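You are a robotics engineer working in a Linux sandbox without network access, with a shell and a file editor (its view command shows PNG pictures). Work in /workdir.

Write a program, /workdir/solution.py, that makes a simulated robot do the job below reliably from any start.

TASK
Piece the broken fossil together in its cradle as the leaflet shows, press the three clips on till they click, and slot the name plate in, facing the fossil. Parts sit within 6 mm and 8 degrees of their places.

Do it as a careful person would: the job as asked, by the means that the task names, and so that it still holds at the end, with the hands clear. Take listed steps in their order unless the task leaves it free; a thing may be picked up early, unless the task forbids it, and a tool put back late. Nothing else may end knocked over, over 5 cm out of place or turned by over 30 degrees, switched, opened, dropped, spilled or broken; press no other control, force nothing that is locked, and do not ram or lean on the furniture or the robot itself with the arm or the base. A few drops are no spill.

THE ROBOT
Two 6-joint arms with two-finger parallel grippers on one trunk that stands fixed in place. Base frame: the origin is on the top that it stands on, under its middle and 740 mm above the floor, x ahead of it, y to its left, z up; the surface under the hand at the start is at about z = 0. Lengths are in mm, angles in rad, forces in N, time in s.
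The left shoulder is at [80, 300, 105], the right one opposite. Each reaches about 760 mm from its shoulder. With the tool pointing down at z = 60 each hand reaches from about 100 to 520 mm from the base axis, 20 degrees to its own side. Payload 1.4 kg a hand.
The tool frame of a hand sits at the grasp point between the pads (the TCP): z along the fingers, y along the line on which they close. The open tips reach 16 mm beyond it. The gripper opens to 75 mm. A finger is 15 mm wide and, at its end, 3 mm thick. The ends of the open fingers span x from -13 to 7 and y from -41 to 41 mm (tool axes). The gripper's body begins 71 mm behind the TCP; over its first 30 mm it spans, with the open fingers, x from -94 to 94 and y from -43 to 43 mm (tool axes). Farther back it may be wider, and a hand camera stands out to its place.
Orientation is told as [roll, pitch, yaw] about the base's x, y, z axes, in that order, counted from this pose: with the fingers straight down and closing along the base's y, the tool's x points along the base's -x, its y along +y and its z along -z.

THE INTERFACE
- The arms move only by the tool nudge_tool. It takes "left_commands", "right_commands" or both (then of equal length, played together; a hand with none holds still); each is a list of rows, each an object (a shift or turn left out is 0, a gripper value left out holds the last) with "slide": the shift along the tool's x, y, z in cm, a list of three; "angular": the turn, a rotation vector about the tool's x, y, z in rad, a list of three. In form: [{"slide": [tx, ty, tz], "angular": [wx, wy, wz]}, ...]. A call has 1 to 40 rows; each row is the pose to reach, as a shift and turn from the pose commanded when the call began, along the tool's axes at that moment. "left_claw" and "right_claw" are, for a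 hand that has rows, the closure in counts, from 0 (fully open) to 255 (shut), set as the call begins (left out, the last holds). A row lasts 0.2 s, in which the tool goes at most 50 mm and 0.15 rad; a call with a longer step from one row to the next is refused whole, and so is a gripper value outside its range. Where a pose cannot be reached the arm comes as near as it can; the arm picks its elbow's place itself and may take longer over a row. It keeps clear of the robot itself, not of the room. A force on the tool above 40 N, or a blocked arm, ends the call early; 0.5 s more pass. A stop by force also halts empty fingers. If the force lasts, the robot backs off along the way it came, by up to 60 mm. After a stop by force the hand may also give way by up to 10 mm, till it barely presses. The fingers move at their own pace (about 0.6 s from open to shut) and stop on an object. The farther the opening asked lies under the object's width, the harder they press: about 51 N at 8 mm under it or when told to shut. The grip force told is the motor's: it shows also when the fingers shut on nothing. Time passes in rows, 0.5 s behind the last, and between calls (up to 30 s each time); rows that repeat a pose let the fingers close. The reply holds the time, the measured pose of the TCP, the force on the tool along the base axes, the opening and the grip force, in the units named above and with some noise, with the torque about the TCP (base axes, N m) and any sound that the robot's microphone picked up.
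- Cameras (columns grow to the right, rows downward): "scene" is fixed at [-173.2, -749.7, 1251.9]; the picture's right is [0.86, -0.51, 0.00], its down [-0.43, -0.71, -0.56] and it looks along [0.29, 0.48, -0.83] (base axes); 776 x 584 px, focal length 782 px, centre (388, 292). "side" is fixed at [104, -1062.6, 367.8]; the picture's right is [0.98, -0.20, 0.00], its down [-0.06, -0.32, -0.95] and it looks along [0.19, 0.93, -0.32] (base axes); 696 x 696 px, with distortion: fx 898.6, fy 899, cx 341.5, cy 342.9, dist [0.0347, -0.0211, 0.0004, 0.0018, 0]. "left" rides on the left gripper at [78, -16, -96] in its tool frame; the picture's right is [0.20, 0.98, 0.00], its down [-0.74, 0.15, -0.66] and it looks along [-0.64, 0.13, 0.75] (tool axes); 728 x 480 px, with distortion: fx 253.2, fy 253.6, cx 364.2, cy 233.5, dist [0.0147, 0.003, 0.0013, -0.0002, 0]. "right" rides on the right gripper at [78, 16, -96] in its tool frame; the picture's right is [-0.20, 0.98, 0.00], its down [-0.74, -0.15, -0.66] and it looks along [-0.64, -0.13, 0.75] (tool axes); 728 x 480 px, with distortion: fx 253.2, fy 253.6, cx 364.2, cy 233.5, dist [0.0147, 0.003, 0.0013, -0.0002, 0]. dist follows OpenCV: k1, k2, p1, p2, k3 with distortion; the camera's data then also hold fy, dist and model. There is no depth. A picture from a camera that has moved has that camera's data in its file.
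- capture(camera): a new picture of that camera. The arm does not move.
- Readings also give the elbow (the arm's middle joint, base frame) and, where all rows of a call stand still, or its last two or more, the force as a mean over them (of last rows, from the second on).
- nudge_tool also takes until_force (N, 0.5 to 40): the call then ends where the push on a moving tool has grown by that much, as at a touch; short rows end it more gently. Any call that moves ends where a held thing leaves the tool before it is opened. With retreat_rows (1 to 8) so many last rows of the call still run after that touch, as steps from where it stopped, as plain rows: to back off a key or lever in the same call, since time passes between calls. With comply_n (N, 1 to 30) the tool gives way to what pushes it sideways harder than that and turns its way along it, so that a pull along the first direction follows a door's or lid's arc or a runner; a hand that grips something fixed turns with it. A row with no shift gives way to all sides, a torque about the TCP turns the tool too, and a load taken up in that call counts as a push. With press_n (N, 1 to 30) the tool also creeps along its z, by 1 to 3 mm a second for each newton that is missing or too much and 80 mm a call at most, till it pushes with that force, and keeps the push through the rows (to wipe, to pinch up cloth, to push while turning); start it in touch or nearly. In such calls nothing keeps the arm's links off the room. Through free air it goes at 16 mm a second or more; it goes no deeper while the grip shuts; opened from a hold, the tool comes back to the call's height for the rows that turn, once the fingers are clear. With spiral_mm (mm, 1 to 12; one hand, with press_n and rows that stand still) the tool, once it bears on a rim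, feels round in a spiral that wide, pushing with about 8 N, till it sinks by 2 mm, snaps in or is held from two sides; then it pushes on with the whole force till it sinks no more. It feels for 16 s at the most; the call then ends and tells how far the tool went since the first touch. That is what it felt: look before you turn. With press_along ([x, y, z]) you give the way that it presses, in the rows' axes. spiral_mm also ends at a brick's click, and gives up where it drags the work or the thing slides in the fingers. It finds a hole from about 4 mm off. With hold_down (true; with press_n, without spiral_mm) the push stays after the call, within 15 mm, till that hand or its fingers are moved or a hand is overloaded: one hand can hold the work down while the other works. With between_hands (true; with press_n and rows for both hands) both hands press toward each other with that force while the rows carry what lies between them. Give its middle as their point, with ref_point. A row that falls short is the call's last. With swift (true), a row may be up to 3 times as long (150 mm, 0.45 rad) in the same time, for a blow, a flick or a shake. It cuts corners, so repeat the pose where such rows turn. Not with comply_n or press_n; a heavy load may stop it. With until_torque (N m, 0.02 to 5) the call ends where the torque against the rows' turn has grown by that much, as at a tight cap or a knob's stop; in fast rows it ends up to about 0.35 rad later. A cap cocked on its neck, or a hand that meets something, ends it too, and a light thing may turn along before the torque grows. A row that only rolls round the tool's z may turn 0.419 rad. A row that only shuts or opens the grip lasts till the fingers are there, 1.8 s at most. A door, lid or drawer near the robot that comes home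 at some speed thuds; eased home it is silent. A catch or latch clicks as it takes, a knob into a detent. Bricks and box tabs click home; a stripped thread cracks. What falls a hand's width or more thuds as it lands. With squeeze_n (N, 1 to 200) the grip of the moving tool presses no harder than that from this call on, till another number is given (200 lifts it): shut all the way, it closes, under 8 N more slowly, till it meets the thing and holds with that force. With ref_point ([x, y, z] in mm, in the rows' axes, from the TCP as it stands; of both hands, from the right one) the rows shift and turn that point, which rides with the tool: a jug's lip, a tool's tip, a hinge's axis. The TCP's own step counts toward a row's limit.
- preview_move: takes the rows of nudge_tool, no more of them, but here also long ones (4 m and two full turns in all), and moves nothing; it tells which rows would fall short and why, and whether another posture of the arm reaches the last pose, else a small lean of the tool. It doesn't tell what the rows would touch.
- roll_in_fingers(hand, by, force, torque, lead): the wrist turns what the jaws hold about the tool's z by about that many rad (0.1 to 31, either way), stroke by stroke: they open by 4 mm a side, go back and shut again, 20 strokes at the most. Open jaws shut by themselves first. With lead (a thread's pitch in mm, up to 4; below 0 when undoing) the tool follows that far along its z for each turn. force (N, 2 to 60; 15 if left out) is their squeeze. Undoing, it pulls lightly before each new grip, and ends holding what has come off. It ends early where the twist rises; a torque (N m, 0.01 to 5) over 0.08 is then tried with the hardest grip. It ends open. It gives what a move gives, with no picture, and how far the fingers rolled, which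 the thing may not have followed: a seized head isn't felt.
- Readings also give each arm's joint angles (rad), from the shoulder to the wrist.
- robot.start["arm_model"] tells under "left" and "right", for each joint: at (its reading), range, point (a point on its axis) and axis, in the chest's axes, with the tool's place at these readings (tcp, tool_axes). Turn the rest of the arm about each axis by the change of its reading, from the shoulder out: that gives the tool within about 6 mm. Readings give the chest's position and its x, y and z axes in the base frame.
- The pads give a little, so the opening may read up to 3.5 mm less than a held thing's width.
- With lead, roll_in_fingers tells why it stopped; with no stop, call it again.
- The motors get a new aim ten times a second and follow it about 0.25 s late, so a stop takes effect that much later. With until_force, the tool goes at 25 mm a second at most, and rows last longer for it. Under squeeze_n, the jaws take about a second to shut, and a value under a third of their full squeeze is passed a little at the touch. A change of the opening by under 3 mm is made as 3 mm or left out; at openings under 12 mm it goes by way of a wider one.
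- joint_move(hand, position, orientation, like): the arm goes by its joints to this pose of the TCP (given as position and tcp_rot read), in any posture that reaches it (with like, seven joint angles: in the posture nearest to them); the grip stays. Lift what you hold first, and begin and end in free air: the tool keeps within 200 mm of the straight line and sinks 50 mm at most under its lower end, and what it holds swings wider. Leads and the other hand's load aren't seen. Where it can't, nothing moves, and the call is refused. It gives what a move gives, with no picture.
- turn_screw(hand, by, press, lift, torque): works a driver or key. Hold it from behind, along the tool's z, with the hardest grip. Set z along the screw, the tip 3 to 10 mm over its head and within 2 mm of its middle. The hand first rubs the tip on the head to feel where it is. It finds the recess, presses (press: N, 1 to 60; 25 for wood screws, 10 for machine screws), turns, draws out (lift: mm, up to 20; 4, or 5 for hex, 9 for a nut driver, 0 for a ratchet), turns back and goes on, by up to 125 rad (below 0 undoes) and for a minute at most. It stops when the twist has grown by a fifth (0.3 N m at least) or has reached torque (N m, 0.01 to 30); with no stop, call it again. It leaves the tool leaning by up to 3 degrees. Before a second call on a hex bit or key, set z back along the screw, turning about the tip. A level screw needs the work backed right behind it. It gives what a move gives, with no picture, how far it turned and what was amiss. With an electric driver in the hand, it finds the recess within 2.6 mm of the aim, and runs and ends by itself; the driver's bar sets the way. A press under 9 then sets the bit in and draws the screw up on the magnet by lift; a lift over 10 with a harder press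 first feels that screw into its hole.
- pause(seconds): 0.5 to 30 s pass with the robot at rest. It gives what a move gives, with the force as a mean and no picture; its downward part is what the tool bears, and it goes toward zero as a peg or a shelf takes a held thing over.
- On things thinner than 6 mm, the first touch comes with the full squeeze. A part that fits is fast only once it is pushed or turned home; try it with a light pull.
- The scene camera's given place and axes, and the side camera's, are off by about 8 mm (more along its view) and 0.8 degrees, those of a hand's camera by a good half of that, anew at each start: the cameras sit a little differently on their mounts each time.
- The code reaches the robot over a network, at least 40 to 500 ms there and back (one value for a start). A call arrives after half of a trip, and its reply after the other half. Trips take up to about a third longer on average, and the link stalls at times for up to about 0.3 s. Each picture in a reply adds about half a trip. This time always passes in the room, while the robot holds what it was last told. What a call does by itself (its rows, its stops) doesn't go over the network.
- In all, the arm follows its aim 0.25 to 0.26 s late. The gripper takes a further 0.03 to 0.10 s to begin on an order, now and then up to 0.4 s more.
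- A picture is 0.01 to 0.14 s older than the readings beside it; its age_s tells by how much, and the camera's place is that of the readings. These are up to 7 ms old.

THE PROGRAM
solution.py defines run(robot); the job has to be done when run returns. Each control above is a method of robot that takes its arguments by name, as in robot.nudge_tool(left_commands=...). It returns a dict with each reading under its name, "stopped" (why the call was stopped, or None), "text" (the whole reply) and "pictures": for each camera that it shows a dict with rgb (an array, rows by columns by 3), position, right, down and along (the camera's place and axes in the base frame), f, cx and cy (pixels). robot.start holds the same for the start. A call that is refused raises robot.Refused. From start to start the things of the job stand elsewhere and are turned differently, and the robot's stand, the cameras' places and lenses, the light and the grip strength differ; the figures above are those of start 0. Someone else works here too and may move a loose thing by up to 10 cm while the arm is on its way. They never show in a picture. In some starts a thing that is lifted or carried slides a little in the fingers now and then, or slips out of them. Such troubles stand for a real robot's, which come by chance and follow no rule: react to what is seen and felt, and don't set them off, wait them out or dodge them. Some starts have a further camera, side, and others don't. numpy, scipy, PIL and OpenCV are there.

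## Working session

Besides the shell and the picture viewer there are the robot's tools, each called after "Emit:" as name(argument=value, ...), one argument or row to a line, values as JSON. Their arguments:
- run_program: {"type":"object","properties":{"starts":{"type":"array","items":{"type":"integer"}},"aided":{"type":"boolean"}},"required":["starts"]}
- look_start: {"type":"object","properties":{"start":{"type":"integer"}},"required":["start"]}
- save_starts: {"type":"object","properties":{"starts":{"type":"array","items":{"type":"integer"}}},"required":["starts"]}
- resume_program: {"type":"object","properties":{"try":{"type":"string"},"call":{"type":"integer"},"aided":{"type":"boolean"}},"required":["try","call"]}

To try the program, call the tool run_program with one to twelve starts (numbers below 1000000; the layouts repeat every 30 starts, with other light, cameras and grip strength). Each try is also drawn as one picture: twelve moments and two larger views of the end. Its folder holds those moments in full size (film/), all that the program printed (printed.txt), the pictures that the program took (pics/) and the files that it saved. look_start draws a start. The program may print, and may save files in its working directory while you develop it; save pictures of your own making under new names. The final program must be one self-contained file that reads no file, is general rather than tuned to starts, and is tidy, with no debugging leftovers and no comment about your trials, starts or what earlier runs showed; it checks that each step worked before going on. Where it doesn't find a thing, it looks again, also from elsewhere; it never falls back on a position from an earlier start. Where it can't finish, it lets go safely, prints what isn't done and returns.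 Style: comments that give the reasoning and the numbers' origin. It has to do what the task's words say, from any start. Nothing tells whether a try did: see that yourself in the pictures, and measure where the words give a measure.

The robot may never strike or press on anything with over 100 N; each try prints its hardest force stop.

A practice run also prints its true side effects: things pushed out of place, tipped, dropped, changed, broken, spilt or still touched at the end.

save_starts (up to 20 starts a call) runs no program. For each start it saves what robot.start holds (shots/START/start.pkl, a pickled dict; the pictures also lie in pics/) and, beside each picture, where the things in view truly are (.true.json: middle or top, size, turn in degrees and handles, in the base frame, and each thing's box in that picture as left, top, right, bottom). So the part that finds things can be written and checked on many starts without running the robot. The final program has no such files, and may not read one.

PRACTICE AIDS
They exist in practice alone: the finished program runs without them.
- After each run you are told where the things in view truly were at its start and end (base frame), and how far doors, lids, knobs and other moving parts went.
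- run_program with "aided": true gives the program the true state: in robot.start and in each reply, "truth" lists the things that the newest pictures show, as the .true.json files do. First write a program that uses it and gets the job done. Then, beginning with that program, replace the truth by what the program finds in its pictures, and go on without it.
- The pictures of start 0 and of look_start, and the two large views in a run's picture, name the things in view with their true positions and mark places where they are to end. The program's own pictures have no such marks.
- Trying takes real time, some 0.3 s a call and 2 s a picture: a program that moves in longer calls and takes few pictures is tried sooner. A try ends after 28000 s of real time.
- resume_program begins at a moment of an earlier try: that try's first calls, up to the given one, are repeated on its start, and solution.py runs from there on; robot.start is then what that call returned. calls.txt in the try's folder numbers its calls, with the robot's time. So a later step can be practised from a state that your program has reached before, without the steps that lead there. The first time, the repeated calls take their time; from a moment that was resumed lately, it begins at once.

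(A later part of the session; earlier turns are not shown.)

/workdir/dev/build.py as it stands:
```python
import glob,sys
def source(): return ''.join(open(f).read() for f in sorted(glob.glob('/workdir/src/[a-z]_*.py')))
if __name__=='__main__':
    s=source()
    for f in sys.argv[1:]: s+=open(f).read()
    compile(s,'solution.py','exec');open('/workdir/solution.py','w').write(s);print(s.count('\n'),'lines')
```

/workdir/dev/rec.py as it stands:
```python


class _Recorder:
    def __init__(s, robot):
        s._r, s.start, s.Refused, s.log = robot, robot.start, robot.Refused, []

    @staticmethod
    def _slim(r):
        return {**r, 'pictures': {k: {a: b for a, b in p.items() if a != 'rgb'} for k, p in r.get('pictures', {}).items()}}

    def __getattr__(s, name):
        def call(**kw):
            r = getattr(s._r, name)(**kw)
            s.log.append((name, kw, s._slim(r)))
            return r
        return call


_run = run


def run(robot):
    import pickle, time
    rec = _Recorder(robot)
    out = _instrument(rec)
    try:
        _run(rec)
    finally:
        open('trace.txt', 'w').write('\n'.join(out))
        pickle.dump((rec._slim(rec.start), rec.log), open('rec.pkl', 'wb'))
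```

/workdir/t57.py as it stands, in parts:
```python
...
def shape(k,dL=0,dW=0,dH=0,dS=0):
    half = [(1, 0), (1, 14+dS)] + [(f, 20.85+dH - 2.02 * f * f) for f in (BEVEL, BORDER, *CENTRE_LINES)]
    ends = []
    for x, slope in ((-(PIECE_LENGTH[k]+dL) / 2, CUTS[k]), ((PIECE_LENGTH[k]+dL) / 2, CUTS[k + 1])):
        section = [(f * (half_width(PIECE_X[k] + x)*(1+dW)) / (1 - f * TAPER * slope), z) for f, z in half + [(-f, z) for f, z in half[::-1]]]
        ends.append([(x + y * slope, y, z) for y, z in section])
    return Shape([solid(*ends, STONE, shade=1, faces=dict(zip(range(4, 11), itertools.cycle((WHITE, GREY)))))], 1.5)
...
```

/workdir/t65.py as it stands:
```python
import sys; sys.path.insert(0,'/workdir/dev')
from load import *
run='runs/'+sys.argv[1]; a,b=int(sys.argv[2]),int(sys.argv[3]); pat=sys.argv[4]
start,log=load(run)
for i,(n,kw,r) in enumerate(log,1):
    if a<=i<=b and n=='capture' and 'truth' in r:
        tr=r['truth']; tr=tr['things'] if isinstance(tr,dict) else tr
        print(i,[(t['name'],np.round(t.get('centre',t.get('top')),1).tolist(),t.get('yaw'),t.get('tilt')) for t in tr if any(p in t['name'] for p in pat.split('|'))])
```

```bash
cd /workdir && seq 0 29 | OMP_NUM_THREADS=1 timeout 570 xargs -P2 -n3 python t40.py 2>&1 | sort -n | cut -c1-170; cat dev/sabotage.py
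```

```text
 0  p8:L p7:R p6:LvR p5:LvL p4:R p3:L p2:LvL p1:R p0:L c:R c:R c:R>L P:R 15s
 1  p8:L p7:R p6:L p5:L p4:R p3:L p2:L p1:R p0:L c:R>L c:R c:R>L P:R 4s
 2  p8:LvR p7:R p6:R p5:R p4:RvR p3:R p2:LvR p1:RvR p0:LvR c:R c:R c:R P:R 21s
 3  p8:LvR p7:R p6:R p5:R p4:R p3:LvR p2:R p1:R p0:R c:R>L c:R>L c:R>L P:R 13s
 4  p8:L p7:R p6:L p5:L p4:R p3:L p2:L p1:RvL p0:L c:R c:R>L c:R P:R 7s
 5  p8:L p7:R p6:L p5:L p4:R p3:L p2:L p1:RvR p0:L c:R c:R>L c:R>L P:R 8s
 6  p8:L p7:R p6:L p5:L p4:RvR p3:LvR p2:L p1:R p0:R c:R>L c:R c:R P:R 11s
 7  p8:LvR p7:R p6:L p5:LvR p4:R p3:L p2:L p1:R p0:L c:R c:R>L c:R P:R 11s
 8  p8:L p7:R p6:L p5:LD2 p4:R p3:R p2:L p1:R p0:LvR c:R>L c:R c:R>L P:R 10s
 9  p8:R p7:R p6:L p5:L p4:R p3:L p2:L p1:R p0:L c:R>LvR c:R c:R>L P:R 5s
10  p8:LvR p7:RvR p6:R p5:LvR p4:R p3:R p2:LvR p1:R p0:LvR c:R c:R c:R>L P:R 26s
11  p8:L p7:RvR p6:L p5:LvL p4:R p3:L p2:L p1:R p0:Lv(9)L c:R c:L>(7)R c:R>L P:R 15s
12  p8:L p7:R p6:L p5:LvL p4:R p3:L p2:L p1:R p0:L c:Rv(5)R c:R c:R>L P:R 8s
13  p8:R p7:R p6:R p5:L p4:R p3:L p2:L p1:R p0:R c:R>(6)L c:R>L c:R P:R 4s
14  p8:R p7:R p6:R p5:R p4:R p3:L p2:L p1:R p0:L c:R c:R>L c:R>L P:R 4s
15  p8:R p7:R p6:L p5:L p4:RvR p3:R p2:L p1:R p0:L c:R c:R>L c:R P:R 8s
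16  p8:L p7:R p6:L p5:L p4:R p3:L p2:L p1:R p0:L c:R c:R c:R>L P:R 3s
17  p8:L p7:R p6:L p5:LvL p4:R p3:L p2:L p1:R p0:L c:Rv(5)R c:R c:R P:R 7s
18  p8:L p7:R p6:L p5:LvL p4:R p3:L p2:L p1:Rv(5)R p0:R c:R>L c:R>L c:R P:R 13s
19  p8:L p7:RvR p6:L p5:L p4:R p3:L p2:L p1:R p0:L c:R c:R>L c:R>L P:R 6s
20  p8:L p7:RvR p6:L p5:L p4:R p3:R p2:L p1:R p0:L c:R c:R>L c:R>L P:R 7s
21  p8:LvR p7:R p6:LvR p5:LvR p4:R p3:R p2:LvR p1:R p0:R c:R>L c:R c:R>LvR P:R 27s
22  p8:L p7:R p6:L p5:LvL p4:R p3:L p2:L p1:R p0:LvL c:R>L c:R>L c:R P:R 10s
23  p8:L p7:RvR p6:L p5:L p4:R p3:R p2:L p1:RvR p0:L c:R>L c:R c:R>L P:R 10s
24  p8:LvR p7:R p6:LvR p5:L p4:R p3:R p2:LvL p1:R p0:L c:R>LvR c:R c:R>L P:R 18s
25  p8:L p7:R p6:L p5:L p4:R p3:L p2:L p1:R p0:R c:R c:R>L c:R P:R 3s
26  p8:L p7:R p6:L p5:L p4:R p3:L p2:L p1:R p0:L c:R c:R c:R>L P:R 3s
27  p8:R p7:R p6:R p5:R p4:R p3:R p2:L p1:R p0:L c:R c:R>L c:R>L P:R 4s
28  p8:L p7:R p6:L p5:L p4:R p3:LvL p2:L p1:R p0:L c:RvR c:L>R c:R>L P:R 8s
29  p8:L p7:RvR p6:L p5:LvL p4:R p3:L p2:L p1:RvR p0:L c:R c:R c:R>L P:R 14s


_inst0 = _instrument
def _instrument(rec, echo=False):
    out = _inst0(rec, echo)
    rng = np.random.default_rng(int(abs(rec.start['left_position'][0] * 10 + rec.start['right_position'][2] * 1000)))
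    todo = {'piece %d' % rng.integers(1, 5), 'piece %d' % rng.integers(5, 10), 'clip %d' % rng.integers(1, 4), 'name pl'}
    flag = {}
    old_insert, old_travel = Job.insert, Motion.travel
    def insert(j, part, goal):
        flag['on'] = part.name[:7] in todo
        try: return old_insert(j, part, goal)
        finally: flag['on'] = False
    def travel(m, arm, goal, far=0, opening=None):
        part = m.scene.held(arm)
        if part is None or not flag.get('on'): return old_travel(m, arm, goal, far, opening)
        todo.discard(part.name[:7]); flag['on'] = False
        m.rise(arm); route = m.planner.route(arm, goal, max(far, m.planner.far_edge(arm.where()[:3, 3])))
        a = ([arm.command] + route)[-2]; f = rng.uniform(0.45, 0.95)
        m.move(arm, route[:-1] + [a + f * (goal - a)])
        print('SABOTAGE', part.name, 'f %.2f' % f, (inv(m.scene.cradle.T) @ part.where())[:3, 3].round())
        m.move(arm, [a + min(1, f + 0.12) * (goal - a)], 20, **m.claw(arm, arm.opening + 14))
        m.shut(arm, part)
    Job.insert, Motion.travel = insert, travel
    return out
```

```bash
cd /workdir && python dev/build.py dev/trace.py dev/rec.py
```

```text
2331 lines
```

Emit:
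run_program(
  starts=[61,62,63,66,67,68,71,76,79,84,86,89],
  aided=true,
)

```text
start 61: the program ran to its end; ended at 776 s after 412 calls; force stops 0; side effects: none; picture: runs/021_start61/film.png
truly, at the start (base frame, mm): fossil cradle middle [302.0, -71.0, 18.0], turned -161.0 degrees; fossil piece middle [308.0, 198.0, 20.0], turned -18.0 degrees; fossil piece middle [234.0, -334.0, 20.0], turned -136.0 degrees; fossil piece middle [409.0, 276.0, 20.0], turned -58.0 degrees; fossil piece middle [240.0, 182.0, 20.0], turned -101.0 degrees; fossil piece middle [428.0, -297.0, 20.0], turned -100.0 degrees; fossil piece middle [223.0, 265.0, 20.0], turned 93.0 degrees; fossil piece middle [426.0, 197.0, 21.0], turned 94.0 degrees; fossil piece middle [304.0, -356.0, 20.0], turned 113.0 degrees; fossil piece middle [328.0, 281.0, 20.0], turned -107.0 degrees; name plate middle [425.0, -385.0, 32.0], turned -90.0 degrees; bridge clip middle [403.0, -206.0, 6.0], turned 88.0 degrees; bridge clip middle [310.0, -441.0, 21.0], turned 5.0 degrees; bridge clip middle [236.0, -473.0, 6.0], turned 74.0 degrees; clip board middle [330.0, -335.0, 9.0], turned -90.0 degrees; shard board middle [325.0, 230.0, 6.0], turned -93.0 degrees
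truly, at the end (base frame, mm): fossil cradle middle [302.0, -71.0, 18.0], turned -161.0 degrees; fossil piece middle [411.0, -24.0, 37.0], turned -161.0 degrees; fossil piece middle [385.0, -33.0, 37.0], turned -161.0 degrees; fossil piece middle [357.0, -43.0, 37.0], turned -161.0 degrees; fossil piece middle [324.0, -54.0, 37.0], turned -161.0 degrees; fossil piece middle [298.0, -63.0, 37.0], turned -161.0 degrees; fossil piece middle [267.0, -75.0, 37.0], turned -161.0 degrees; fossil piece middle [237.0, -85.0, 37.0], turned -161.0 degrees; fossil piece middle [211.0, -94.0, 37.0], turned -161.0 degrees; fossil piece middle [182.0, -104.0, 37.0], turned -161.0 degrees; name plate middle [321.0, -123.0, 49.0], turned -161.0 degrees; bridge clip middle [387.0, -32.0, 42.0], turned 20.0 degrees; bridge clip middle [299.0, -63.0, 42.0], turned -161.0 degrees; bridge clip middle [211.0, -94.0, 42.0], turned 19.0 degrees; clip board middle [330.0, -335.0, 9.0], turned -90.0 degrees; shard board middle [325.0, 230.0, 6.0], turned -93.0 degrees
412 The fossil is mounted.

start 62: the program ran to its end; ended at 956 s after 467 calls; force stops 0; side effects: none; picture: runs/021_start62/film.png
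truly, at the start (base frame, mm): fossil cradle middle [285.0, -208.0, 18.0], turned -173.0 degrees; fossil piece middle [409.0, 151.0, 20.0], turned 132.0 degrees; fossil piece middle [250.0, -350.0, 20.0], turned 2.0 degrees; fossil piece middle [389.0, 225.0, 20.0], turned 119.0 degrees; fossil piece middle [336.0, 105.0, 20.0], turned -174.0 degrees; fossil piece middle [431.0, -372.0, 20.0], turned -60.0 degrees; fossil piece middle [227.0, 150.0, 20.0], turned -59.0 degrees; fossil piece middle [417.0, 86.0, 20.0], turned 105.0 degrees; fossil piece middle [334.0, -365.0, 20.0], turned -93.0 degrees; fossil piece middle [324.0, 206.0, 20.0], turned -97.0 degrees; name plate middle [425.0, -485.0, 32.0], turned -90.0 degrees; bridge clip middle [238.0, -544.0, 21.0], turned 27.0 degrees; bridge clip middle [293.0, -481.0, 25.0], turned 180.0 degrees; bridge clip middle [207.0, -432.0, 21.0], turned 99.0 degrees; shard board middle [330.0, 155.0, 6.0], turned -83.0 degrees; clip board middle [330.0, -435.0, 9.0], turned -90.0 degrees
truly, at the end (base frame, mm): fossil cradle middle [285.0, -208.0, 18.0], turned -173.0 degrees; fossil piece middle [401.0, -186.0, 37.0], turned -173.0 degrees; fossil piece middle [374.0, -189.0, 37.0], turned -173.0 degrees; fossil piece middle [345.0, -193.0, 37.0], turned -173.0 degrees; fossil piece middle [310.0, -198.0, 37.0], turned -173.0 degrees; fossil piece middle [283.0, -201.0, 37.0], turned -174.0 degrees; fossil piece middle [249.0, -204.0, 37.0], turned -173.0 degrees; fossil piece middle [218.0, -207.0, 37.0], turned -173.0 degrees; fossil piece middle [192.0, -211.0, 37.0], turned -173.0 degrees; fossil piece middle [161.0, -214.0, 37.0], turned -173.0 degrees; name plate middle [292.0, -263.0, 49.0], turned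 -173.0 degrees; bridge clip middle [192.0, -211.0, 42.0], turned -173.0 degrees; bridge clip middle [284.0, -200.0, 42.0], turned -174.0 degrees; bridge clip middle [376.0, -189.0, 42.0], turned 7.0 degrees; clip board middle [330.0, -435.0, 9.0], turned -90.0 degrees; shard board middle [330.0, 155.0, 6.0], turned -83.0 degrees
467 The fossil is mounted.

start 63: the program ran to its end; ended at 1109 s after 515 calls; force stops 0; side effects: none; picture: runs/021_start63/film.png
truly, at the start (base frame, mm): fossil cradle middle [296.0, -171.0, 18.0], turned -155.0 degrees; fossil piece middle [305.0, 93.0, 20.0], turned 175.0 degrees; fossil piece middle [242.0, -414.0, 20.0], turned -111.0 degrees; fossil piece middle [412.0, 165.0, 20.0], turned -151.0 degrees; fossil piece middle [237.0, 206.0, 20.0], turned 122.0 degrees; fossil piece middle [388.0, -389.0, 20.0], turned 177.0 degrees; fossil piece middle [229.0, 137.0, 20.0], turned 176.0 degrees; fossil piece middle [385.0, 54.0, 20.0], turned -91.0 degrees; fossil piece middle [305.0, -411.0, 20.0], turned -157.0 degrees; fossil piece middle [317.0, 165.0, 20.0], turned -111.0 degrees; name plate middle [417.0, -524.0, 32.0], turned -91.0 degrees; bridge clip middle [217.0, -526.0, 15.0], turned 8.0 degrees; bridge clip middle [227.0, -608.0, 6.0], turned -97.0 degrees; bridge clip middle [356.0, -549.0, 15.0], turned -99.0 degrees; clip board middle [323.0, -471.0, 9.0], turned -91.0 degrees; shard board middle [310.0, 115.0, 6.0], turned -97.0 degrees
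truly, at the end (base frame, mm): fossil cradle middle [296.0, -171.0, 18.0], turned -155.0 degrees; fossil piece middle [399.0, -114.0, 37.0], turned -155.0 degrees; fossil piece middle [375.0, -125.0, 37.0], turned -155.0 degrees; fossil piece middle [348.0, -139.0, 37.0], turned -155.0 degrees; fossil piece middle [317.0, -153.0, 37.0], turned -155.0 degrees; fossil piece middle [292.0, -163.0, 37.0], turned -155.0 degrees; fossil piece middle [263.0, -178.0, 37.0], turned -155.0 degrees; fossil piece middle [233.0, -191.0, 37.0], turned -154.0 degrees; fossil piece middle [209.0, -205.0, 37.0], turned -155.0 degrees; fossil piece middle [181.0, -217.0, 37.0], turned -155.0 degrees; name plate middle [320.0, -221.0, 49.0], turned -155.0 degrees; bridge clip middle [377.0, -124.0, 42.0], turned 26.0 degrees; bridge clip middle [209.0, -204.0, 42.0], turned 26.0 degrees; bridge clip middle [293.0, -164.0, 42.0], turned -154.0 degrees; clip board middle [323.0, -471.0, 9.0], turned -91.0 degrees; shard board middle [310.0, 115.0, 6.0], turned -97.0 degrees
297 Trying again: the piece 9 from the wide end slipped out.
515 The fossil is mounted.

start 66: the program ran to its end; ended at 1478 s after 430 calls; force stops 0; side effects: none; picture: runs/021_start66/film.png
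truly, at the start (base frame, mm): fossil cradle middle [315.0, -97.0, 18.0], turned 177.0 degrees; fossil piece middle [221.0, 205.0, 20.0], turned -48.0 degrees; fossil piece middle [197.0, -457.0, 11.0], turned -99.0 degrees; fossil piece middle [364.0, 296.0, 20.0], turned -134.0 degrees; fossil piece middle [236.0, 265.0, 20.0], turned 8.0 degrees; fossil piece middle [433.0, -274.0, 20.0], turned -7.0 degrees; fossil piece middle [258.0, 350.0, 20.0], turned -158.0 degrees; fossil piece middle [397.0, 197.0, 21.0], turned 54.0 degrees; fossil piece middle [308.0, -286.0, 20.0], turned -145.0 degrees; fossil piece middle [307.0, 226.0, 20.0], turned -24.0 degrees; name plate middle [430.0, -376.0, 32.0], turned -89.0 degrees; bridge clip middle [341.0, -404.0, 15.0], turned -73.0 degrees; bridge clip middle [269.0, -447.0, 21.0], turned 12.0 degrees; bridge clip middle [202.0, -243.0, 21.0], turned -149.0 degrees; shard board middle [310.0, 279.0, 6.0], turned -96.0 degrees; clip board middle [334.0, -327.0, 9.0], turned -89.0 degrees
truly, at the end (base frame, mm): fossil cradle middle [315.0, -97.0, 18.0], turned 177.0 degrees; fossil piece middle [221.0, 205.0, 20.0], turned -48.0 degrees; fossil piece middle [197.0, -457.0, 11.0], turned -99.0 degrees; fossil piece middle [364.0, 296.0, 20.0], turned -134.0 degrees; fossil piece middle [236.0, 265.0, 20.0], turned 8.0 degrees; fossil piece middle [389.0, -183.0, 18.0], turned 20.0 degrees; fossil piece middle [281.0, -88.0, 37.0], turned 177.0 degrees; fossil piece middle [249.0, -86.0, 37.0], turned 177.0 degrees; fossil piece middle [222.0, -85.0, 37.0], turned 177.0 degrees; fossil piece middle [191.0, -82.0, 37.0], turned 177.0 degrees; name plate middle [430.0, -376.0, 32.0], turned -89.0 degrees; bridge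 clip middle [341.0, -404.0, 15.0], turned -80.0 degrees; bridge clip middle [270.0, -447.0, 21.0], turned 13.0 degrees; bridge clip middle [202.0, -244.0, 21.0], turned -149.0 degrees; shard board middle [310.0, 279.0, 6.0], turned -96.0 degrees; clip board middle [334.0, -327.0, 9.0], turned -89.0 degrees
174 Trying again: the piece 5 from the wide end slipped out.
299 Trying again: the fingers do not close on the piece 5 from the wide end.
302 Trying again: the piece 5 from the wide end is not where it was.
429 Stopping: the piece 5 from the wide end is nowhere to be seen.
430 Not done: piece 5 from the wide end, piece 6 from the wide end, piece 7 from the wide end, piece 8 from the wide end, piece 9 from the wide end, clip 1, clip 2, clip 3, name plate

start 67: the program ran to its end; ended at 951 s after 457 calls; force stops 0; side effects: none; picture: runs/021_start67/film.png
truly, at the start (base frame, mm): fossil cradle middle [385.0, -128.0, 18.0], turned -96.0 degrees; fossil piece middle [275.0, 252.0, 20.0], turned -94.0 degrees; fossil piece middle [234.0, -357.0, 20.0], turned 60.0 degrees; fossil piece middle [437.0, 246.0, 20.0], turned 0.0 degrees; fossil piece middle [258.0, 117.0, 20.0], turned 20.0 degrees; fossil piece middle [412.0, -371.0, 20.0], turned -69.0 degrees; fossil piece middle [222.0, 270.0, 20.0], turned -178.0 degrees; fossil piece middle [411.0, 133.0, 20.0], turned 73.0 degrees; fossil piece middle [330.0, -375.0, 20.0], turned -63.0 degrees; fossil piece middle [343.0, 220.0, 20.0], turned -20.0 degrees; name plate middle [432.0, -476.0, 32.0], turned -87.0 degrees; bridge clip middle [230.0, -515.0, 21.0], turned -55.0 degrees; bridge clip middle [354.0, -434.0, 15.0], turned 86.0 degrees; bridge clip middle [391.0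, -520.0, 21.0], turned -159.0 degrees; shard board middle [321.0, 188.0, 6.0], turned -98.0 degrees; clip board middle [335.0, -432.0, 9.0], turned -87.0 degrees
truly, at the end (base frame, mm): fossil cradle middle [385.0, -128.0, 18.0], turned -96.0 degrees; fossil piece middle [390.0, -9.0, 37.0], turned -97.0 degrees; fossil piece middle [387.0, -36.0, 37.0], turned -96.0 degrees; fossil piece middle [384.0, -66.0, 37.0], turned -96.0 degrees; fossil piece middle [381.0, -100.0, 37.0], turned -96.0 degrees; fossil piece middle [376.0, -126.0, 37.0], turned -96.0 degrees; fossil piece middle [373.0, -160.0, 37.0], turned -96.0 degrees; fossil piece middle [369.0, -192.0, 37.0], turned -96.0 degrees; fossil piece middle [368.0, -220.0, 37.0], turned -96.0 degrees; fossil piece middle [364.0, -250.0, 37.0], turned -96.0 degrees; name plate middle [439.0, -134.0, 49.0], turned -96.0 degrees; bridge clip middle [377.0, -127.0, 42.0], turned 84.0 degrees; bridge clip middle [387.0, -35.0, 42.0], turned 84.0 degrees; bridge clip middle [367.0, -219.0, 42.0], turned -96.0 degrees; clip board middle [333.0, -432.0, 9.0], turned -87.0 degrees; shard board middle [321.0, 188.0, 6.0], turned -98.0 degrees
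457 The fossil is mounted.

start 68: the program ran to its end; ended at 906 s after 442 calls; force stops 0; side effects: none; picture: runs/021_start68/film.png
truly, at the start (base frame, mm): fossil cradle middle [238.0, -143.0, 18.0], turned 167.0 degrees; fossil piece middle [135.0, 130.0, 16.0], turned -114.0 degrees; fossil piece middle [202.0, -382.0, 20.0], turned -105.0 degrees; fossil piece middle [329.0, 197.0, 20.0], turned -114.0 degrees; fossil piece middle [198.0, 112.0, 20.0], turned -98.0 degrees; fossil piece middle [354.0, -346.0, 20.0], turned 35.0 degrees; fossil piece middle [135.0, 242.0, 11.0], turned 12.0 degrees; fossil piece middle [324.0, 89.0, 20.0], turned 64.0 degrees; fossil piece middle [283.0, -374.0, 20.0], turned -61.0 degrees; fossil piece middle [211.0, 222.0, 20.0], turned 161.0 degrees; name plate middle [387.0, -473.0, 32.0], turned -85.0 degrees; bridge clip middle [210.0, -447.0, 15.0], turned -94.0 degrees; bridge clip middle [285.0, -553.0, 21.0], turned -13.0 degrees; bridge clip middle [311.0, -444.0, 15.0], turned -119.0 degrees; clip board middle [288.0, -430.0, 9.0], turned -85.0 degrees; shard board middle [280.0, 165.0, 6.0], turned -90.0 degrees
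truly, at the end (base frame, mm): fossil cradle middle [238.0, -143.0, 18.0], turned 167.0 degrees; fossil piece middle [357.0, -161.0, 37.0], turned 167.0 degrees; fossil piece middle [330.0, -155.0, 37.0], turned 167.0 degrees; fossil piece middle [299.0, -149.0, 37.0], turned 167.0 degrees; fossil piece middle [266.0, -141.0, 37.0], turned 167.0 degrees; fossil piece middle [241.0, -134.0, 37.0], turned 167.0 degrees; fossil piece middle [206.0, -127.0, 37.0], turned 168.0 degrees; fossil piece middle [176.0, -120.0, 37.0], turned 167.0 degrees; fossil piece middle [149.0, -115.0, 37.0], turned 167.0 degrees; fossil piece middle [119.0, -108.0, 37.0], turned 167.0 degrees; name plate middle [227.0, -196.0, 49.0], turned 167.0 degrees; bridge clip middle [331.0, -156.0, 42.0], turned -13.0 degrees; bridge clip middle [149.0, -114.0, 42.0], turned 167.0 degrees; bridge clip middle [240.0, -135.0, 42.0], turned -13.0 degrees; clip board middle [288.0, -430.0, 9.0], turned -85.0 degrees; shard board middle [280.0, 165.0, 6.0], turned -90.0 degrees
442 The fossil is mounted.

start 71: the program ran to its end; ended at 884 s after 457 calls; force stops 0; side effects: none; picture: runs/021_start71/film.png
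truly, at the start (base frame, mm): fossil cradle middle [288.0, -50.0, 18.0], turned 30.0 degrees; fossil piece middle [398.0, 151.0, 11.0], turned -173.0 degrees; fossil piece middle [263.0, -248.0, 20.0], turned 27.0 degrees; fossil piece middle [326.0, 243.0, 20.0], turned -110.0 degrees; fossil piece middle [262.0, 172.0, 20.0], turned -63.0 degrees; fossil piece middle [416.0, -270.0, 20.0], turned -71.0 degrees; fossil piece middle [245.0, 240.0, 20.0], turned -49.0 degrees; fossil piece middle [402.0, 226.0, 20.0], turned -79.0 degrees; fossil piece middle [334.0, -248.0, 20.0], turned -148.0 degrees; fossil piece middle [256.0, 341.0, 20.0], turned -133.0 degrees; name plate middle [431.0, -377.0, 32.0], turned -89.0 degrees; bridge clip middle [215.0, -402.0, 21.0], turned 54.0 degrees; bridge clip middle [188.0, -245.0, 12.0], turned 155.0 degrees; bridge clip middle [363.0, -356.0, 15.0], turned 98.0 degrees; clip board middle [335.0, -328.0, 9.0], turned -89.0 degrees; shard board middle [316.0, 270.0, 6.0], turned -85.0 degrees
truly, at the end (base frame, mm): fossil cradle middle [288.0, -50.0, 18.0], turned 30.0 degrees; fossil piece middle [187.0, -118.0, 37.0], turned 31.0 degrees; fossil piece middle [213.0, -104.0, 37.0], turned 30.0 degrees; fossil piece middle [239.0, -88.0, 37.0], turned 31.0 degrees; fossil piece middle [268.0, -71.0, 37.0], turned 31.0 degrees; fossil piece middle [291.0, -57.0, 37.0], turned 30.0 degrees; fossil piece middle [321.0, -41.0, 37.0], turned 30.0 degrees; fossil piece middle [348.0, -24.0, 37.0], turned 30.0 degrees; fossil piece middle [372.0, -11.0, 37.0], turned 30.0 degrees; fossil piece middle [399.0, 5.0, 37.0], turned 30.0 degrees; name plate middle [260.0, -3.0, 49.0], turned 30.0 degrees; bridge clip middle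 [372.0, -10.0, 42.0], turned 30.0 degrees; bridge clip middle [292.0, -57.0, 42.0], turned 31.0 degrees; bridge clip middle [212.0, -104.0, 42.0], turned 30.0 degrees; clip board middle [335.0, -328.0, 9.0], turned -89.0 degrees; shard board middle [316.0, 270.0, 6.0], turned -85.0 degrees
350 Trying again: the arm fell short.
457 The fossil is mounted.

start 76: the program ran to its end; ended at 855 s after 457 calls; force stops 0; side effects: none; picture: runs/021_start76/film.png
truly, at the start (base frame, mm): fossil cradle middle [301.0, 19.0, 18.0], turned 13.0 degrees; fossil piece middle [328.0, 207.0, 20.0], turned -79.0 degrees; fossil piece middle [263.0, -264.0, 20.0], turned 125.0 degrees; fossil piece middle [281.0, 269.0, 20.0], turned 114.0 degrees; fossil piece middle [263.0, 196.0, 20.0], turned 172.0 degrees; fossil piece middle [410.0, -301.0, 20.0], turned -77.0 degrees; fossil piece middle [234.0, 336.0, 20.0], turned -98.0 degrees; fossil piece middle [415.0, 180.0, 20.0], turned 87.0 degrees; fossil piece middle [326.0, -312.0, 20.0], turned -54.0 degrees; fossil piece middle [343.0, 280.0, 20.0], turned 41.0 degrees; name plate middle [415.0, -408.0, 32.0], turned -95.0 degrees; bridge clip middle [192.0, -400.0, 21.0], turned -158.0 degrees; bridge clip middle [284.0, -393.0, 25.0], turned 175.0 degrees; bridge clip middle [365.0, -400.0, 15.0], turned 20.0 degrees; shard board middle [328.0, 260.0, 6.0], turned -91.0 degrees; clip board middle [325.0, -350.0, 9.0], turned -95.0 degrees
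truly, at the end (base frame, mm): fossil cradle middle [301.0, 19.0, 18.0], turned 13.0 degrees; fossil piece middle [186.0, -17.0, 37.0], turned 13.0 degrees; fossil piece middle [214.0, -10.0, 37.0], turned 13.0 degrees; fossil piece middle [244.0, -3.0, 37.0], turned 13.0 degrees; fossil piece middle [277.0, 5.0, 37.0], turned 13.0 degrees; fossil piece middle [302.0, 11.0, 37.0], turned 13.0 degrees; fossil piece middle [335.0, 18.0, 37.0], turned 14.0 degrees; fossil piece middle [366.0, 26.0, 37.0], turned 13.0 degrees; fossil piece middle [394.0, 32.0, 37.0], turned 13.0 degrees; fossil piece middle [423.0, 40.0, 37.0], turned 13.0 degrees; name plate middle [288.0, 72.0, 49.0], turned 13.0 degrees; bridge clip middle [303.0, 11.0, 42.0], turned -166.0 degrees; bridge clip middle [393.0, 33.0, 42.0], turned 13.0 degrees; bridge clip middle [213.0, -11.0, 42.0], turned -167.0 degrees; clip board middle [325.0, -350.0, 9.0], turned -95.0 degrees; shard board middle [328.0, 260.0, 6.0], turned -91.0 degrees
62 Trying again: the piece 2 from the wide end is not where it was.
411 Trying again: the name plate does not go in.
457 The fossil is mounted.

start 79: the program ran to its end; ended at 835 s after 423 calls; force stops 0; side effects: none; picture: runs/021_start79/film.png
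truly, at the start (base frame, mm): fossil cradle middle [285.0, -98.0, 18.0], turned -13.0 degrees; fossil piece middle [339.0, 111.0, 20.0], turned -76.0 degrees; fossil piece middle [230.0, -420.0, 20.0], turned 135.0 degrees; fossil piece middle [401.0, 238.0, 20.0], turned 66.0 degrees; fossil piece middle [236.0, 82.0, 20.0], turned -125.0 degrees; fossil piece middle [412.0, -406.0, 20.0], turned -120.0 degrees; fossil piece middle [253.0, 210.0, 20.0], turned -126.0 degrees; fossil piece middle [420.0, 115.0, 20.0], turned -82.0 degrees; fossil piece middle [300.0, -471.0, 20.0], turned 161.0 degrees; fossil piece middle [335.0, 214.0, 20.0], turned -102.0 degrees; name plate middle [425.0, -485.0, 32.0], turned -90.0 degrees; bridge clip middle [208.0, -496.0, 21.0], turned -137.0 degrees; bridge clip middle [363.0, -504.0, 15.0], turned -103.0 degrees; bridge clip middle [195.0, -300.0, 6.0], turned 93.0 degrees; clip board middle [330.0, -435.0, 9.0], turned -90.0 degrees; shard board middle [337.0, 163.0, 6.0], turned -88.0 degrees
truly, at the end (base frame, mm): fossil cradle middle [285.0, -98.0, 18.0], turned -13.0 degrees; fossil piece middle [165.0, -79.0, 37.0], turned -13.0 degrees; fossil piece middle [194.0, -85.0, 37.0], turned -13.0 degrees; fossil piece middle [223.0, -93.0, 37.0], turned -13.0 degrees; fossil piece middle [257.0, -100.0, 37.0], turned -12.0 degrees; fossil piece middle [282.0, -106.0, 37.0], turned -13.0 degrees; fossil piece middle [315.0, -113.0, 37.0], turned -13.0 degrees; fossil piece middle [346.0, -121.0, 37.0], turned -13.0 degrees; fossil piece middle [373.0, -127.0, 37.0], turned -13.0 degrees; fossil piece middle [403.0, -135.0, 37.0], turned -13.0 degrees; name plate middle [297.0, -45.0, 49.0], turned -13.0 degrees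; bridge clip middle [283.0, -106.0, 42.0], turned -13.0 degrees; bridge clip middle [374.0, -127.0, 42.0], turned 167.0 degrees; bridge clip middle [192.0, -85.0, 42.0], turned 167.0 degrees; clip board middle [330.0, -435.0, 9.0], turned -90.0 degrees; shard board middle [337.0, 163.0, 6.0], turned -88.0 degrees
191 Trying again: the piece 6 from the wide end is not under the fingers.
195 Trying again: the piece 6 from the wide end is not where it was.
423 The fossil is mounted.

start 84: the program ran to its end; ended at 878 s after 463 calls; force stops 0; side effects: none; picture: runs/021_start84/film.png
truly, at the start (base frame, mm): fossil cradle middle [305.0, -125.0, 18.0], turned -53.0 degrees; fossil piece middle [325.0, 109.0, 20.0], turned -9.0 degrees; fossil piece middle [482.0, -560.0, 11.0], turned 147.0 degrees; fossil piece middle [358.0, 266.0, 20.0], turned -179.0 degrees; fossil piece middle [217.0, 143.0, 20.0], turned 83.0 degrees; fossil piece middle [411.0, -378.0, 20.0], turned -72.0 degrees; fossil piece middle [401.0, 193.0, 20.0], turned 64.0 degrees; fossil piece middle [397.0, 109.0, 20.0], turned 140.0 degrees; fossil piece middle [288.0, -423.0, 20.0], turned -169.0 degrees; fossil piece middle [319.0, 168.0, 20.0], turned -75.0 degrees; name plate middle [425.0, -485.0, 32.0], turned -90.0 degrees; bridge clip middle [345.0, -587.0, 6.0], turned -68.0 degrees; bridge clip middle [228.0, -349.0, 21.0], turned 107.0 degrees; bridge clip middle [343.0, -416.0, 15.0], turned 2.0 degrees; clip board middle [330.0, -435.0, 9.0], turned -90.0 degrees; shard board middle [321.0, 177.0, 6.0], turned -85.0 degrees
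truly, at the end (base frame, mm): fossil cradle middle [305.0, -125.0, 18.0], turned -53.0 degrees; fossil piece middle [226.0, -35.0, 37.0], turned -52.0 degrees; fossil piece middle [243.0, -58.0, 37.0], turned -52.0 degrees; fossil piece middle [263.0, -81.0, 37.0], turned -52.0 degrees; fossil piece middle [283.0, -108.0, 37.0], turned -52.0 degrees; fossil piece middle [298.0, -129.0, 37.0], turned -52.0 degrees; fossil piece middle [320.0, -157.0, 37.0], turned -53.0 degrees; fossil piece middle [338.0, -183.0, 37.0], turned -53.0 degrees; fossil piece middle [356.0, -204.0, 37.0], turned -53.0 degrees; fossil piece middle [374.0, -228.0, 37.0], turned -53.0 degrees; name plate middle [349.0, -91.0, 49.0], turned -53.0 degrees; bridge clip middle [355.0, -204.0, 42.0], turned -53.0 degrees; bridge clip middle [299.0, -130.0, 42.0], turned 127.0 degrees; bridge clip middle [243.0, -56.0, 42.0], turned 127.0 degrees; clip board middle [330.0, -435.0, 9.0], turned -90.0 degrees; shard board middle [321.0, 177.0, 6.0], turned -85.0 degrees
96 Trying again: the piece 3 from the wide end slipped out.
226 Trying again: the piece 7 from the wide end is not where it was.
228 Trying again: the piece 7 from the wide end is not where it was.
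463 The fossil is mounted.

start 86: the program ran to its end; ended at 876 s after 421 calls; force stops 0; side effects: none; picture: runs/021_start86/film.png
truly, at the start (base frame, mm): fossil cradle middle [287.0, -22.0, 18.0], turned 91.0 degrees; fossil piece middle [317.0, 183.0, 20.0], turned -139.0 degrees; fossil piece middle [257.0, -251.0, 20.0], turned 125.0 degrees; fossil piece middle [407.0, 289.0, 20.0], turned -136.0 degrees; fossil piece middle [256.0, 198.0, 20.0], turned 124.0 degrees; fossil piece middle [412.0, -274.0, 20.0], turned -74.0 degrees; fossil piece middle [248.0, 314.0, 20.0], turned -128.0 degrees; fossil piece middle [403.0, 199.0, 20.0], turned 151.0 degrees; fossil piece middle [330.0, -271.0, 20.0], turned -68.0 degrees; fossil piece middle [320.0, 332.0, 20.0], turned -5.0 degrees; name plate middle [423.0, -381.0, 32.0], turned -92.0 degrees; bridge clip middle [232.0, -417.0, 21.0], turned 10.0 degrees; bridge clip middle [291.0, -373.0, 25.0], turned 178.0 degrees; bridge clip middle [348.0, -409.0, 15.0], turned -86.0 degrees; shard board middle [330.0, 265.0, 6.0], turned -90.0 degrees; clip board middle [329.0, -328.0, 9.0], turned -92.0 degrees
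truly, at the end (base frame, mm): fossil cradle middle [287.0, -22.0, 18.0], turned 91.0 degrees; fossil piece middle [297.0, -143.0, 37.0], turned 91.0 degrees; fossil piece middle [297.0, -115.0, 37.0], turned 91.0 degrees; fossil piece middle [297.0, -83.0, 37.0], turned 91.0 degrees; fossil piece middle [295.0, -47.0, 37.0], turned 92.0 degrees; fossil piece middle [295.0, -21.0, 37.0], turned 92.0 degrees; fossil piece middle [294.0, 13.0, 37.0], turned 92.0 degrees; fossil piece middle [294.0, 44.0, 37.0], turned 92.0 degrees; fossil piece middle [292.0, 71.0, 37.0], turned 91.0 degrees; fossil piece middle [292.0, 102.0, 37.0], turned 91.0 degrees; name plate middle [232.0, -24.0, 49.0], turned 91.0 degrees; bridge clip middle [293.0, 71.0, 42.0], turned 91.0 degrees; bridge clip middle [295.0, -22.0, 42.0], turned -88.0 degrees; bridge clip middle [297.0, -115.0, 42.0], turned -89.0 degrees; clip board middle [328.0, -328.0, 9.0], turned -92.0 degrees; shard board middle [330.0, 265.0, 6.0], turned -90.0 degrees
39 Trying again: the piece 1 from the wide end is not under the fingers.
42 Trying again: the piece 1 from the wide end is not where it was.
421 The fossil is mounted.

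start 89: the program ran to its end; ended at 681 s after 324 calls; force stops 0; side effects: none; picture: runs/021_start89/film.png
truly, at the start (base frame, mm): fossil cradle middle [338.0, -35.0, 18.0], turned -90.0 degrees; fossil piece middle [341.0, 177.0, 20.0], turned 77.0 degrees; fossil piece middle [236.0, -297.0, 20.0], turned 178.0 degrees; fossil piece middle [429.0, 311.0, 20.0], turned -55.0 degrees; fossil piece middle [265.0, 207.0, 20.0], turned -98.0 degrees; fossil piece middle [407.0, -275.0, 20.0], turned -73.0 degrees; fossil piece middle [251.0, 300.0, 20.0], turned -149.0 degrees; fossil piece middle [429.0, 209.0, 20.0], turned -84.0 degrees; fossil piece middle [307.0, -291.0, 20.0], turned -9.0 degrees; fossil piece middle [347.0, 311.0, 20.0], turned -104.0 degrees; name plate middle [418.0, -382.0, 32.0], turned -91.0 degrees; bridge clip middle [224.0, -252.0, 21.0], turned 82.0 degrees; bridge clip middle [356.0, -427.0, 21.0], turned -20.0 degrees; bridge clip middle [115.0, -461.0, 6.0], turned -92.0 degrees; shard board middle [347.0, 260.0, 6.0], turned -90.0 degrees; clip board middle [325.0, -330.0, 9.0], turned -91.0 degrees
truly, at the end (base frame, mm): fossil cradle middle [338.0, -35.0, 18.0], turned -90.0 degrees; fossil piece middle [331.0, 86.0, 37.0], turned -90.0 degrees; fossil piece middle [329.0, 57.0, 37.0], turned -90.0 degrees; fossil piece middle [331.0, 26.0, 37.0], turned -90.0 degrees; fossil piece middle [330.0, -7.0, 37.0], turned -90.0 degrees; fossil piece middle [329.0, -35.0, 37.0], turned -91.0 degrees; fossil piece middle [331.0, -68.0, 37.0], turned -90.0 degrees; fossil piece middle [329.0, -100.0, 37.0], turned -90.0 degrees; fossil piece middle [330.0, -127.0, 37.0], turned -89.0 degrees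; fossil piece middle [331.0, -159.0, 37.0], turned -90.0 degrees; name plate middle [418.0, -382.0, 32.0], turned -91.0 degrees; bridge clip middle [224.0, -253.0, 21.0], turned 82.0 degrees; bridge clip middle [357.0, -428.0, 21.0], turned -19.0 degrees; bridge clip middle [44.0, -467.0, 6.0], turned -97.0 degrees; clip board middle [325.0, -330.0, 9.0], turned -91.0 degrees; shard board middle [347.0, 260.0, 6.0], turned -90.0 degrees
316 Trying again: the clip 1 is not under the fingers.
319 Trying again: the clip 1 is not where it was.
319 Trying again: no grip fits the clip 1 as it was seen.
321 Trying again: no grip fits the clip 1 as it was seen.
323 Stopping: no arm can bring the clip 1 to its place.
324 Not done: clip 1, clip 2, clip 3, name plate
```

```bash
cd /workdir; W=170 ./tq 021_start66 168 320 'PRINT|SEARCH|FOUND|FALLEN|FIND|STEP|PICK|SET_|grasp|see piece 5' | head -70; python t65.py 021_start66 170 430 'fossil piece' | awk 'NR%12==1' | grep -o "^[0-9]* \|('fossil piece', \[3[5-9][0-9.]*, -[12][0-9.]*, [0-9.]*\], [-0-9.]*, [0-9]*)" | tr '\n' ' '
```

```text
168 see piece 5 True 0.83 0.83 L713 [0.0 -0.0 0.0][0.0 0.3 -0.1] 
170 grasp off [0.0 -0.1 0.1][-0.1 -0.2 -0.2] width 35.1 of 35.6
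172 see piece 5 True 0.80 0.80 L761 [-0.7 -0.2 -0.3][-0.3 0.0 0.3] inhand [-0.7 -0.2 -0.3][-0.3 0.0 0.3]
172 STEP (home, right, 0.4, [-0.01 0.01 -1.00], [1.9 -0.3 24.0], [306 -93 26], tilt 0, d, 0)
174 PRINT the piece 5 slipped out.
174 FIND piece 5
174 SEARCH AT [373 -196 10]
180 FALLEN cpu 35
180 FOUND None
213 SEARCH AT [385 -193 11]
220 FALLEN cpu 35
220 FOUND None
220 SEARCH AT [500 178 11]
227 FALLEN cpu 32
227 FOUND None
227 SEARCH AT [481 -80 11]
234 FALLEN cpu 37
234 FOUND None
234 SEARCH AT [282 -449 11]
240 FALLEN cpu 34
240 FOUND None
275 SEARCH AT [385 -193 11]
282 FALLEN cpu 35
282 FOUND None
282 SEARCH AT [498 176 11]
289 see piece 5 True 0.46 L204 [-0.9 -5.7 -3.5][-3.6 -1.4 2.1] 
289 see piece 5 None 0.35 L241 
289 see piece 5 None 0.28 L248 
289 FALLEN cpu 31
289 FOUND [544 134 23] up [-0.17 -0.77 -0.61] x [0.27 0.95 -0.17]
289 STEP (down, left, 11.1, [0.00 1.00 0.00], [0.0 -15.0 10.4], [366 199 19], tilt 33, d, 0)
289 PICK piece 5
291 see piece 5 True 0.37 L243 [1.1 1.9 0.5][1.5 -1.6 2.1] 
294 see piece 5 True 0.34 0.37 L215 [0.4 0.3 0.0][0.0 -0.3 -0.0] 
299 PRINT the fingers do not close on the piece 5.
299 STEP (down, left, 11.1, [0.00 1.00 0.00], [0.0 -15.0 10.4], [366 199 19], tilt 33, d, 0)
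299 PICK piece 5
302 see piece 5 False 0.05 L284 
302 PRINT the piece 5 is not where it was.
302 FIND piece 5
302 SEARCH AT [543 136 10]
309 FALLEN cpu 32
309 FOUND None
172  201  ('fossil piece', [389.0, -183.0, 18.0], 20.0, 90) 230  ('fossil piece', [389.0, -183.0, 18.0], 20.0, 90) 257  ('fossil piece', [389.0, -183.0, 18.0], 20.0, 90) 287  ('fossil piece', [389.0, -183.0, 18.0], 20.0, 90) 321  ('fossil piece', [389.0, -183.0, 18.0], 20.0, 90) 348  ('fossil piece', [389.0, -183.0, 18.0], 20.0, 90) 376  ('fossil piece', [389.0, -183.0, 18.0], 20.0, 90) 404  ('fossil piece', [389.0, -183.0, 18.0], 20.0, 90) 
```

```bash
cd /workdir && W=170 ./tq 021_start89 305 324 | head -50; python t65.py 021_start89 305 324 'bridge clip' | cut -c1-220
```

```text
310 STEP (pass, right, 4.0, [1.00 0.00 0.00], [-12.7 38.0 6.0], [242 -10 116], tilt 52, d, 0)
316 PRINT the clip 1 is not under the fingers.
316 STEP (pass, right, 4.3, [0.96 0.00 0.30], [-13.8 38.0 1.3], [242 -12 118], tilt 61, d, 0)
319 PRINT the clip 1 is not where it was.
319 STEP None
319 PRINT no grip fits the clip 1 as it was seen.
319 FIND clip 1
321 FOUND [37 -466 5] up [-1.00 -0.00 0.00] x [-0.00 -0.00 -1.00]
321 STEP None
321 PRINT no grip fits the clip 1 as it was seen.
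321 FIND clip 1
323 FOUND [37 -466 5] up [-1.00 -0.00 0.00] x [-0.00 -0.00 -1.00]
323 STEP None
323 PRINT Stopping: no arm can bring the clip 1 to its place.
324 PRINT Not done: clip 1, clip 2, clip 3, name plate
305 [('bridge clip', [224.0, -253.0, 21.0], 82.0, 7), ('bridge clip', [357.0, -428.0, 21.0], -19.0, 7), ('bridge clip', [115.0, -461.0, 6.0], -92.0, 90)]
307 [('bridge clip', [224.0, -253.0, 21.0], 82.0, 7), ('bridge clip', [357.0, -428.0, 21.0], -19.0, 7), ('bridge clip', [115.0, -461.0, 6.0], -92.0, 90)]
310 [('bridge clip', [224.0, -253.0, 21.0], 82.0, 7), ('bridge clip', [357.0, -428.0, 21.0], -19.0, 7), ('bridge clip', [115.0, -461.0, 6.0], -92.0, 90)]
313 [('bridge clip', [224.0, -253.0, 21.0], 82.0, 7), ('bridge clip', [357.0, -428.0, 21.0], -19.0, 7), ('bridge clip', [115.0, -461.0, 6.0], -92.0, 90)]
316 [('bridge clip', [224.0, -253.0, 21.0], 82.0, 7), ('bridge clip', [357.0, -428.0, 21.0], -19.0, 7), ('bridge clip', [44.0, -467.0, 6.0], -97.0, 90)]
319 [('bridge clip', [224.0, -253.0, 21.0], 82.0, 7), ('bridge clip', [357.0, -428.0, 21.0], -19.0, 7), ('bridge clip', [44.0, -467.0, 6.0], -97.0, 90)]
321 [('bridge clip', [224.0, -253.0, 21.0], 82.0, 7), ('bridge clip', [357.0, -428.0, 21.0], -19.0, 7), ('bridge clip', [44.0, -467.0, 6.0], -97.0, 90)]
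323 [('bridge clip', [224.0, -253.0, 21.0], 82.0, 7), ('bridge clip', [357.0, -428.0, 21.0], -19.0, 7), ('bridge clip', [44.0, -467.0, 6.0], -97.0, 90)]
```

```bash
cd /workdir && python dev/states.py runs/021_start66 > /dev/null 2>&1 &
cd /workdir && ls runs/021_start89/pics | tail -6; ls runs/021_start89/film; python - <<'EOF'
import cv2,glob,numpy as np
fs=sorted(glob.glob('/workdir/runs/021_start89/pics/*.png'))[-6:]
ims=[cv2.imread(f)[:320] for f in fs[:4]]
f=sorted(glob.glob('/workdir/runs/021_start89/film/*.png'))[-1]
a=np.vstack([np.hstack(ims[:2]),np.hstack(ims[2:])])
b=cv2.imread(f);print(f,b.shape)
b=cv2.copyMakeBorder(b,0,0,0,a.shape[1]-b.shape[1],0) if b.shape[1]<a.shape[1] else b[:,:a.shape[1]]
cv2.imwrite('/workdir/v/a.png',np.vstack([a,b]))
EOF
```

```text
362_right.json
362_right.png
364_right.json
364_right.png
366_right.json
366_right.png
00_0s.png
01_28s.png
02_81s.png
03_110s.png
04_143s.png
05_181s.png
06_225s.png
07_282s.png
08_355s.png
09_441s.png
10_552s.png
11_681s.png
/workdir/runs/021_start89/film/11_681s.png (400, 640, 3)
```

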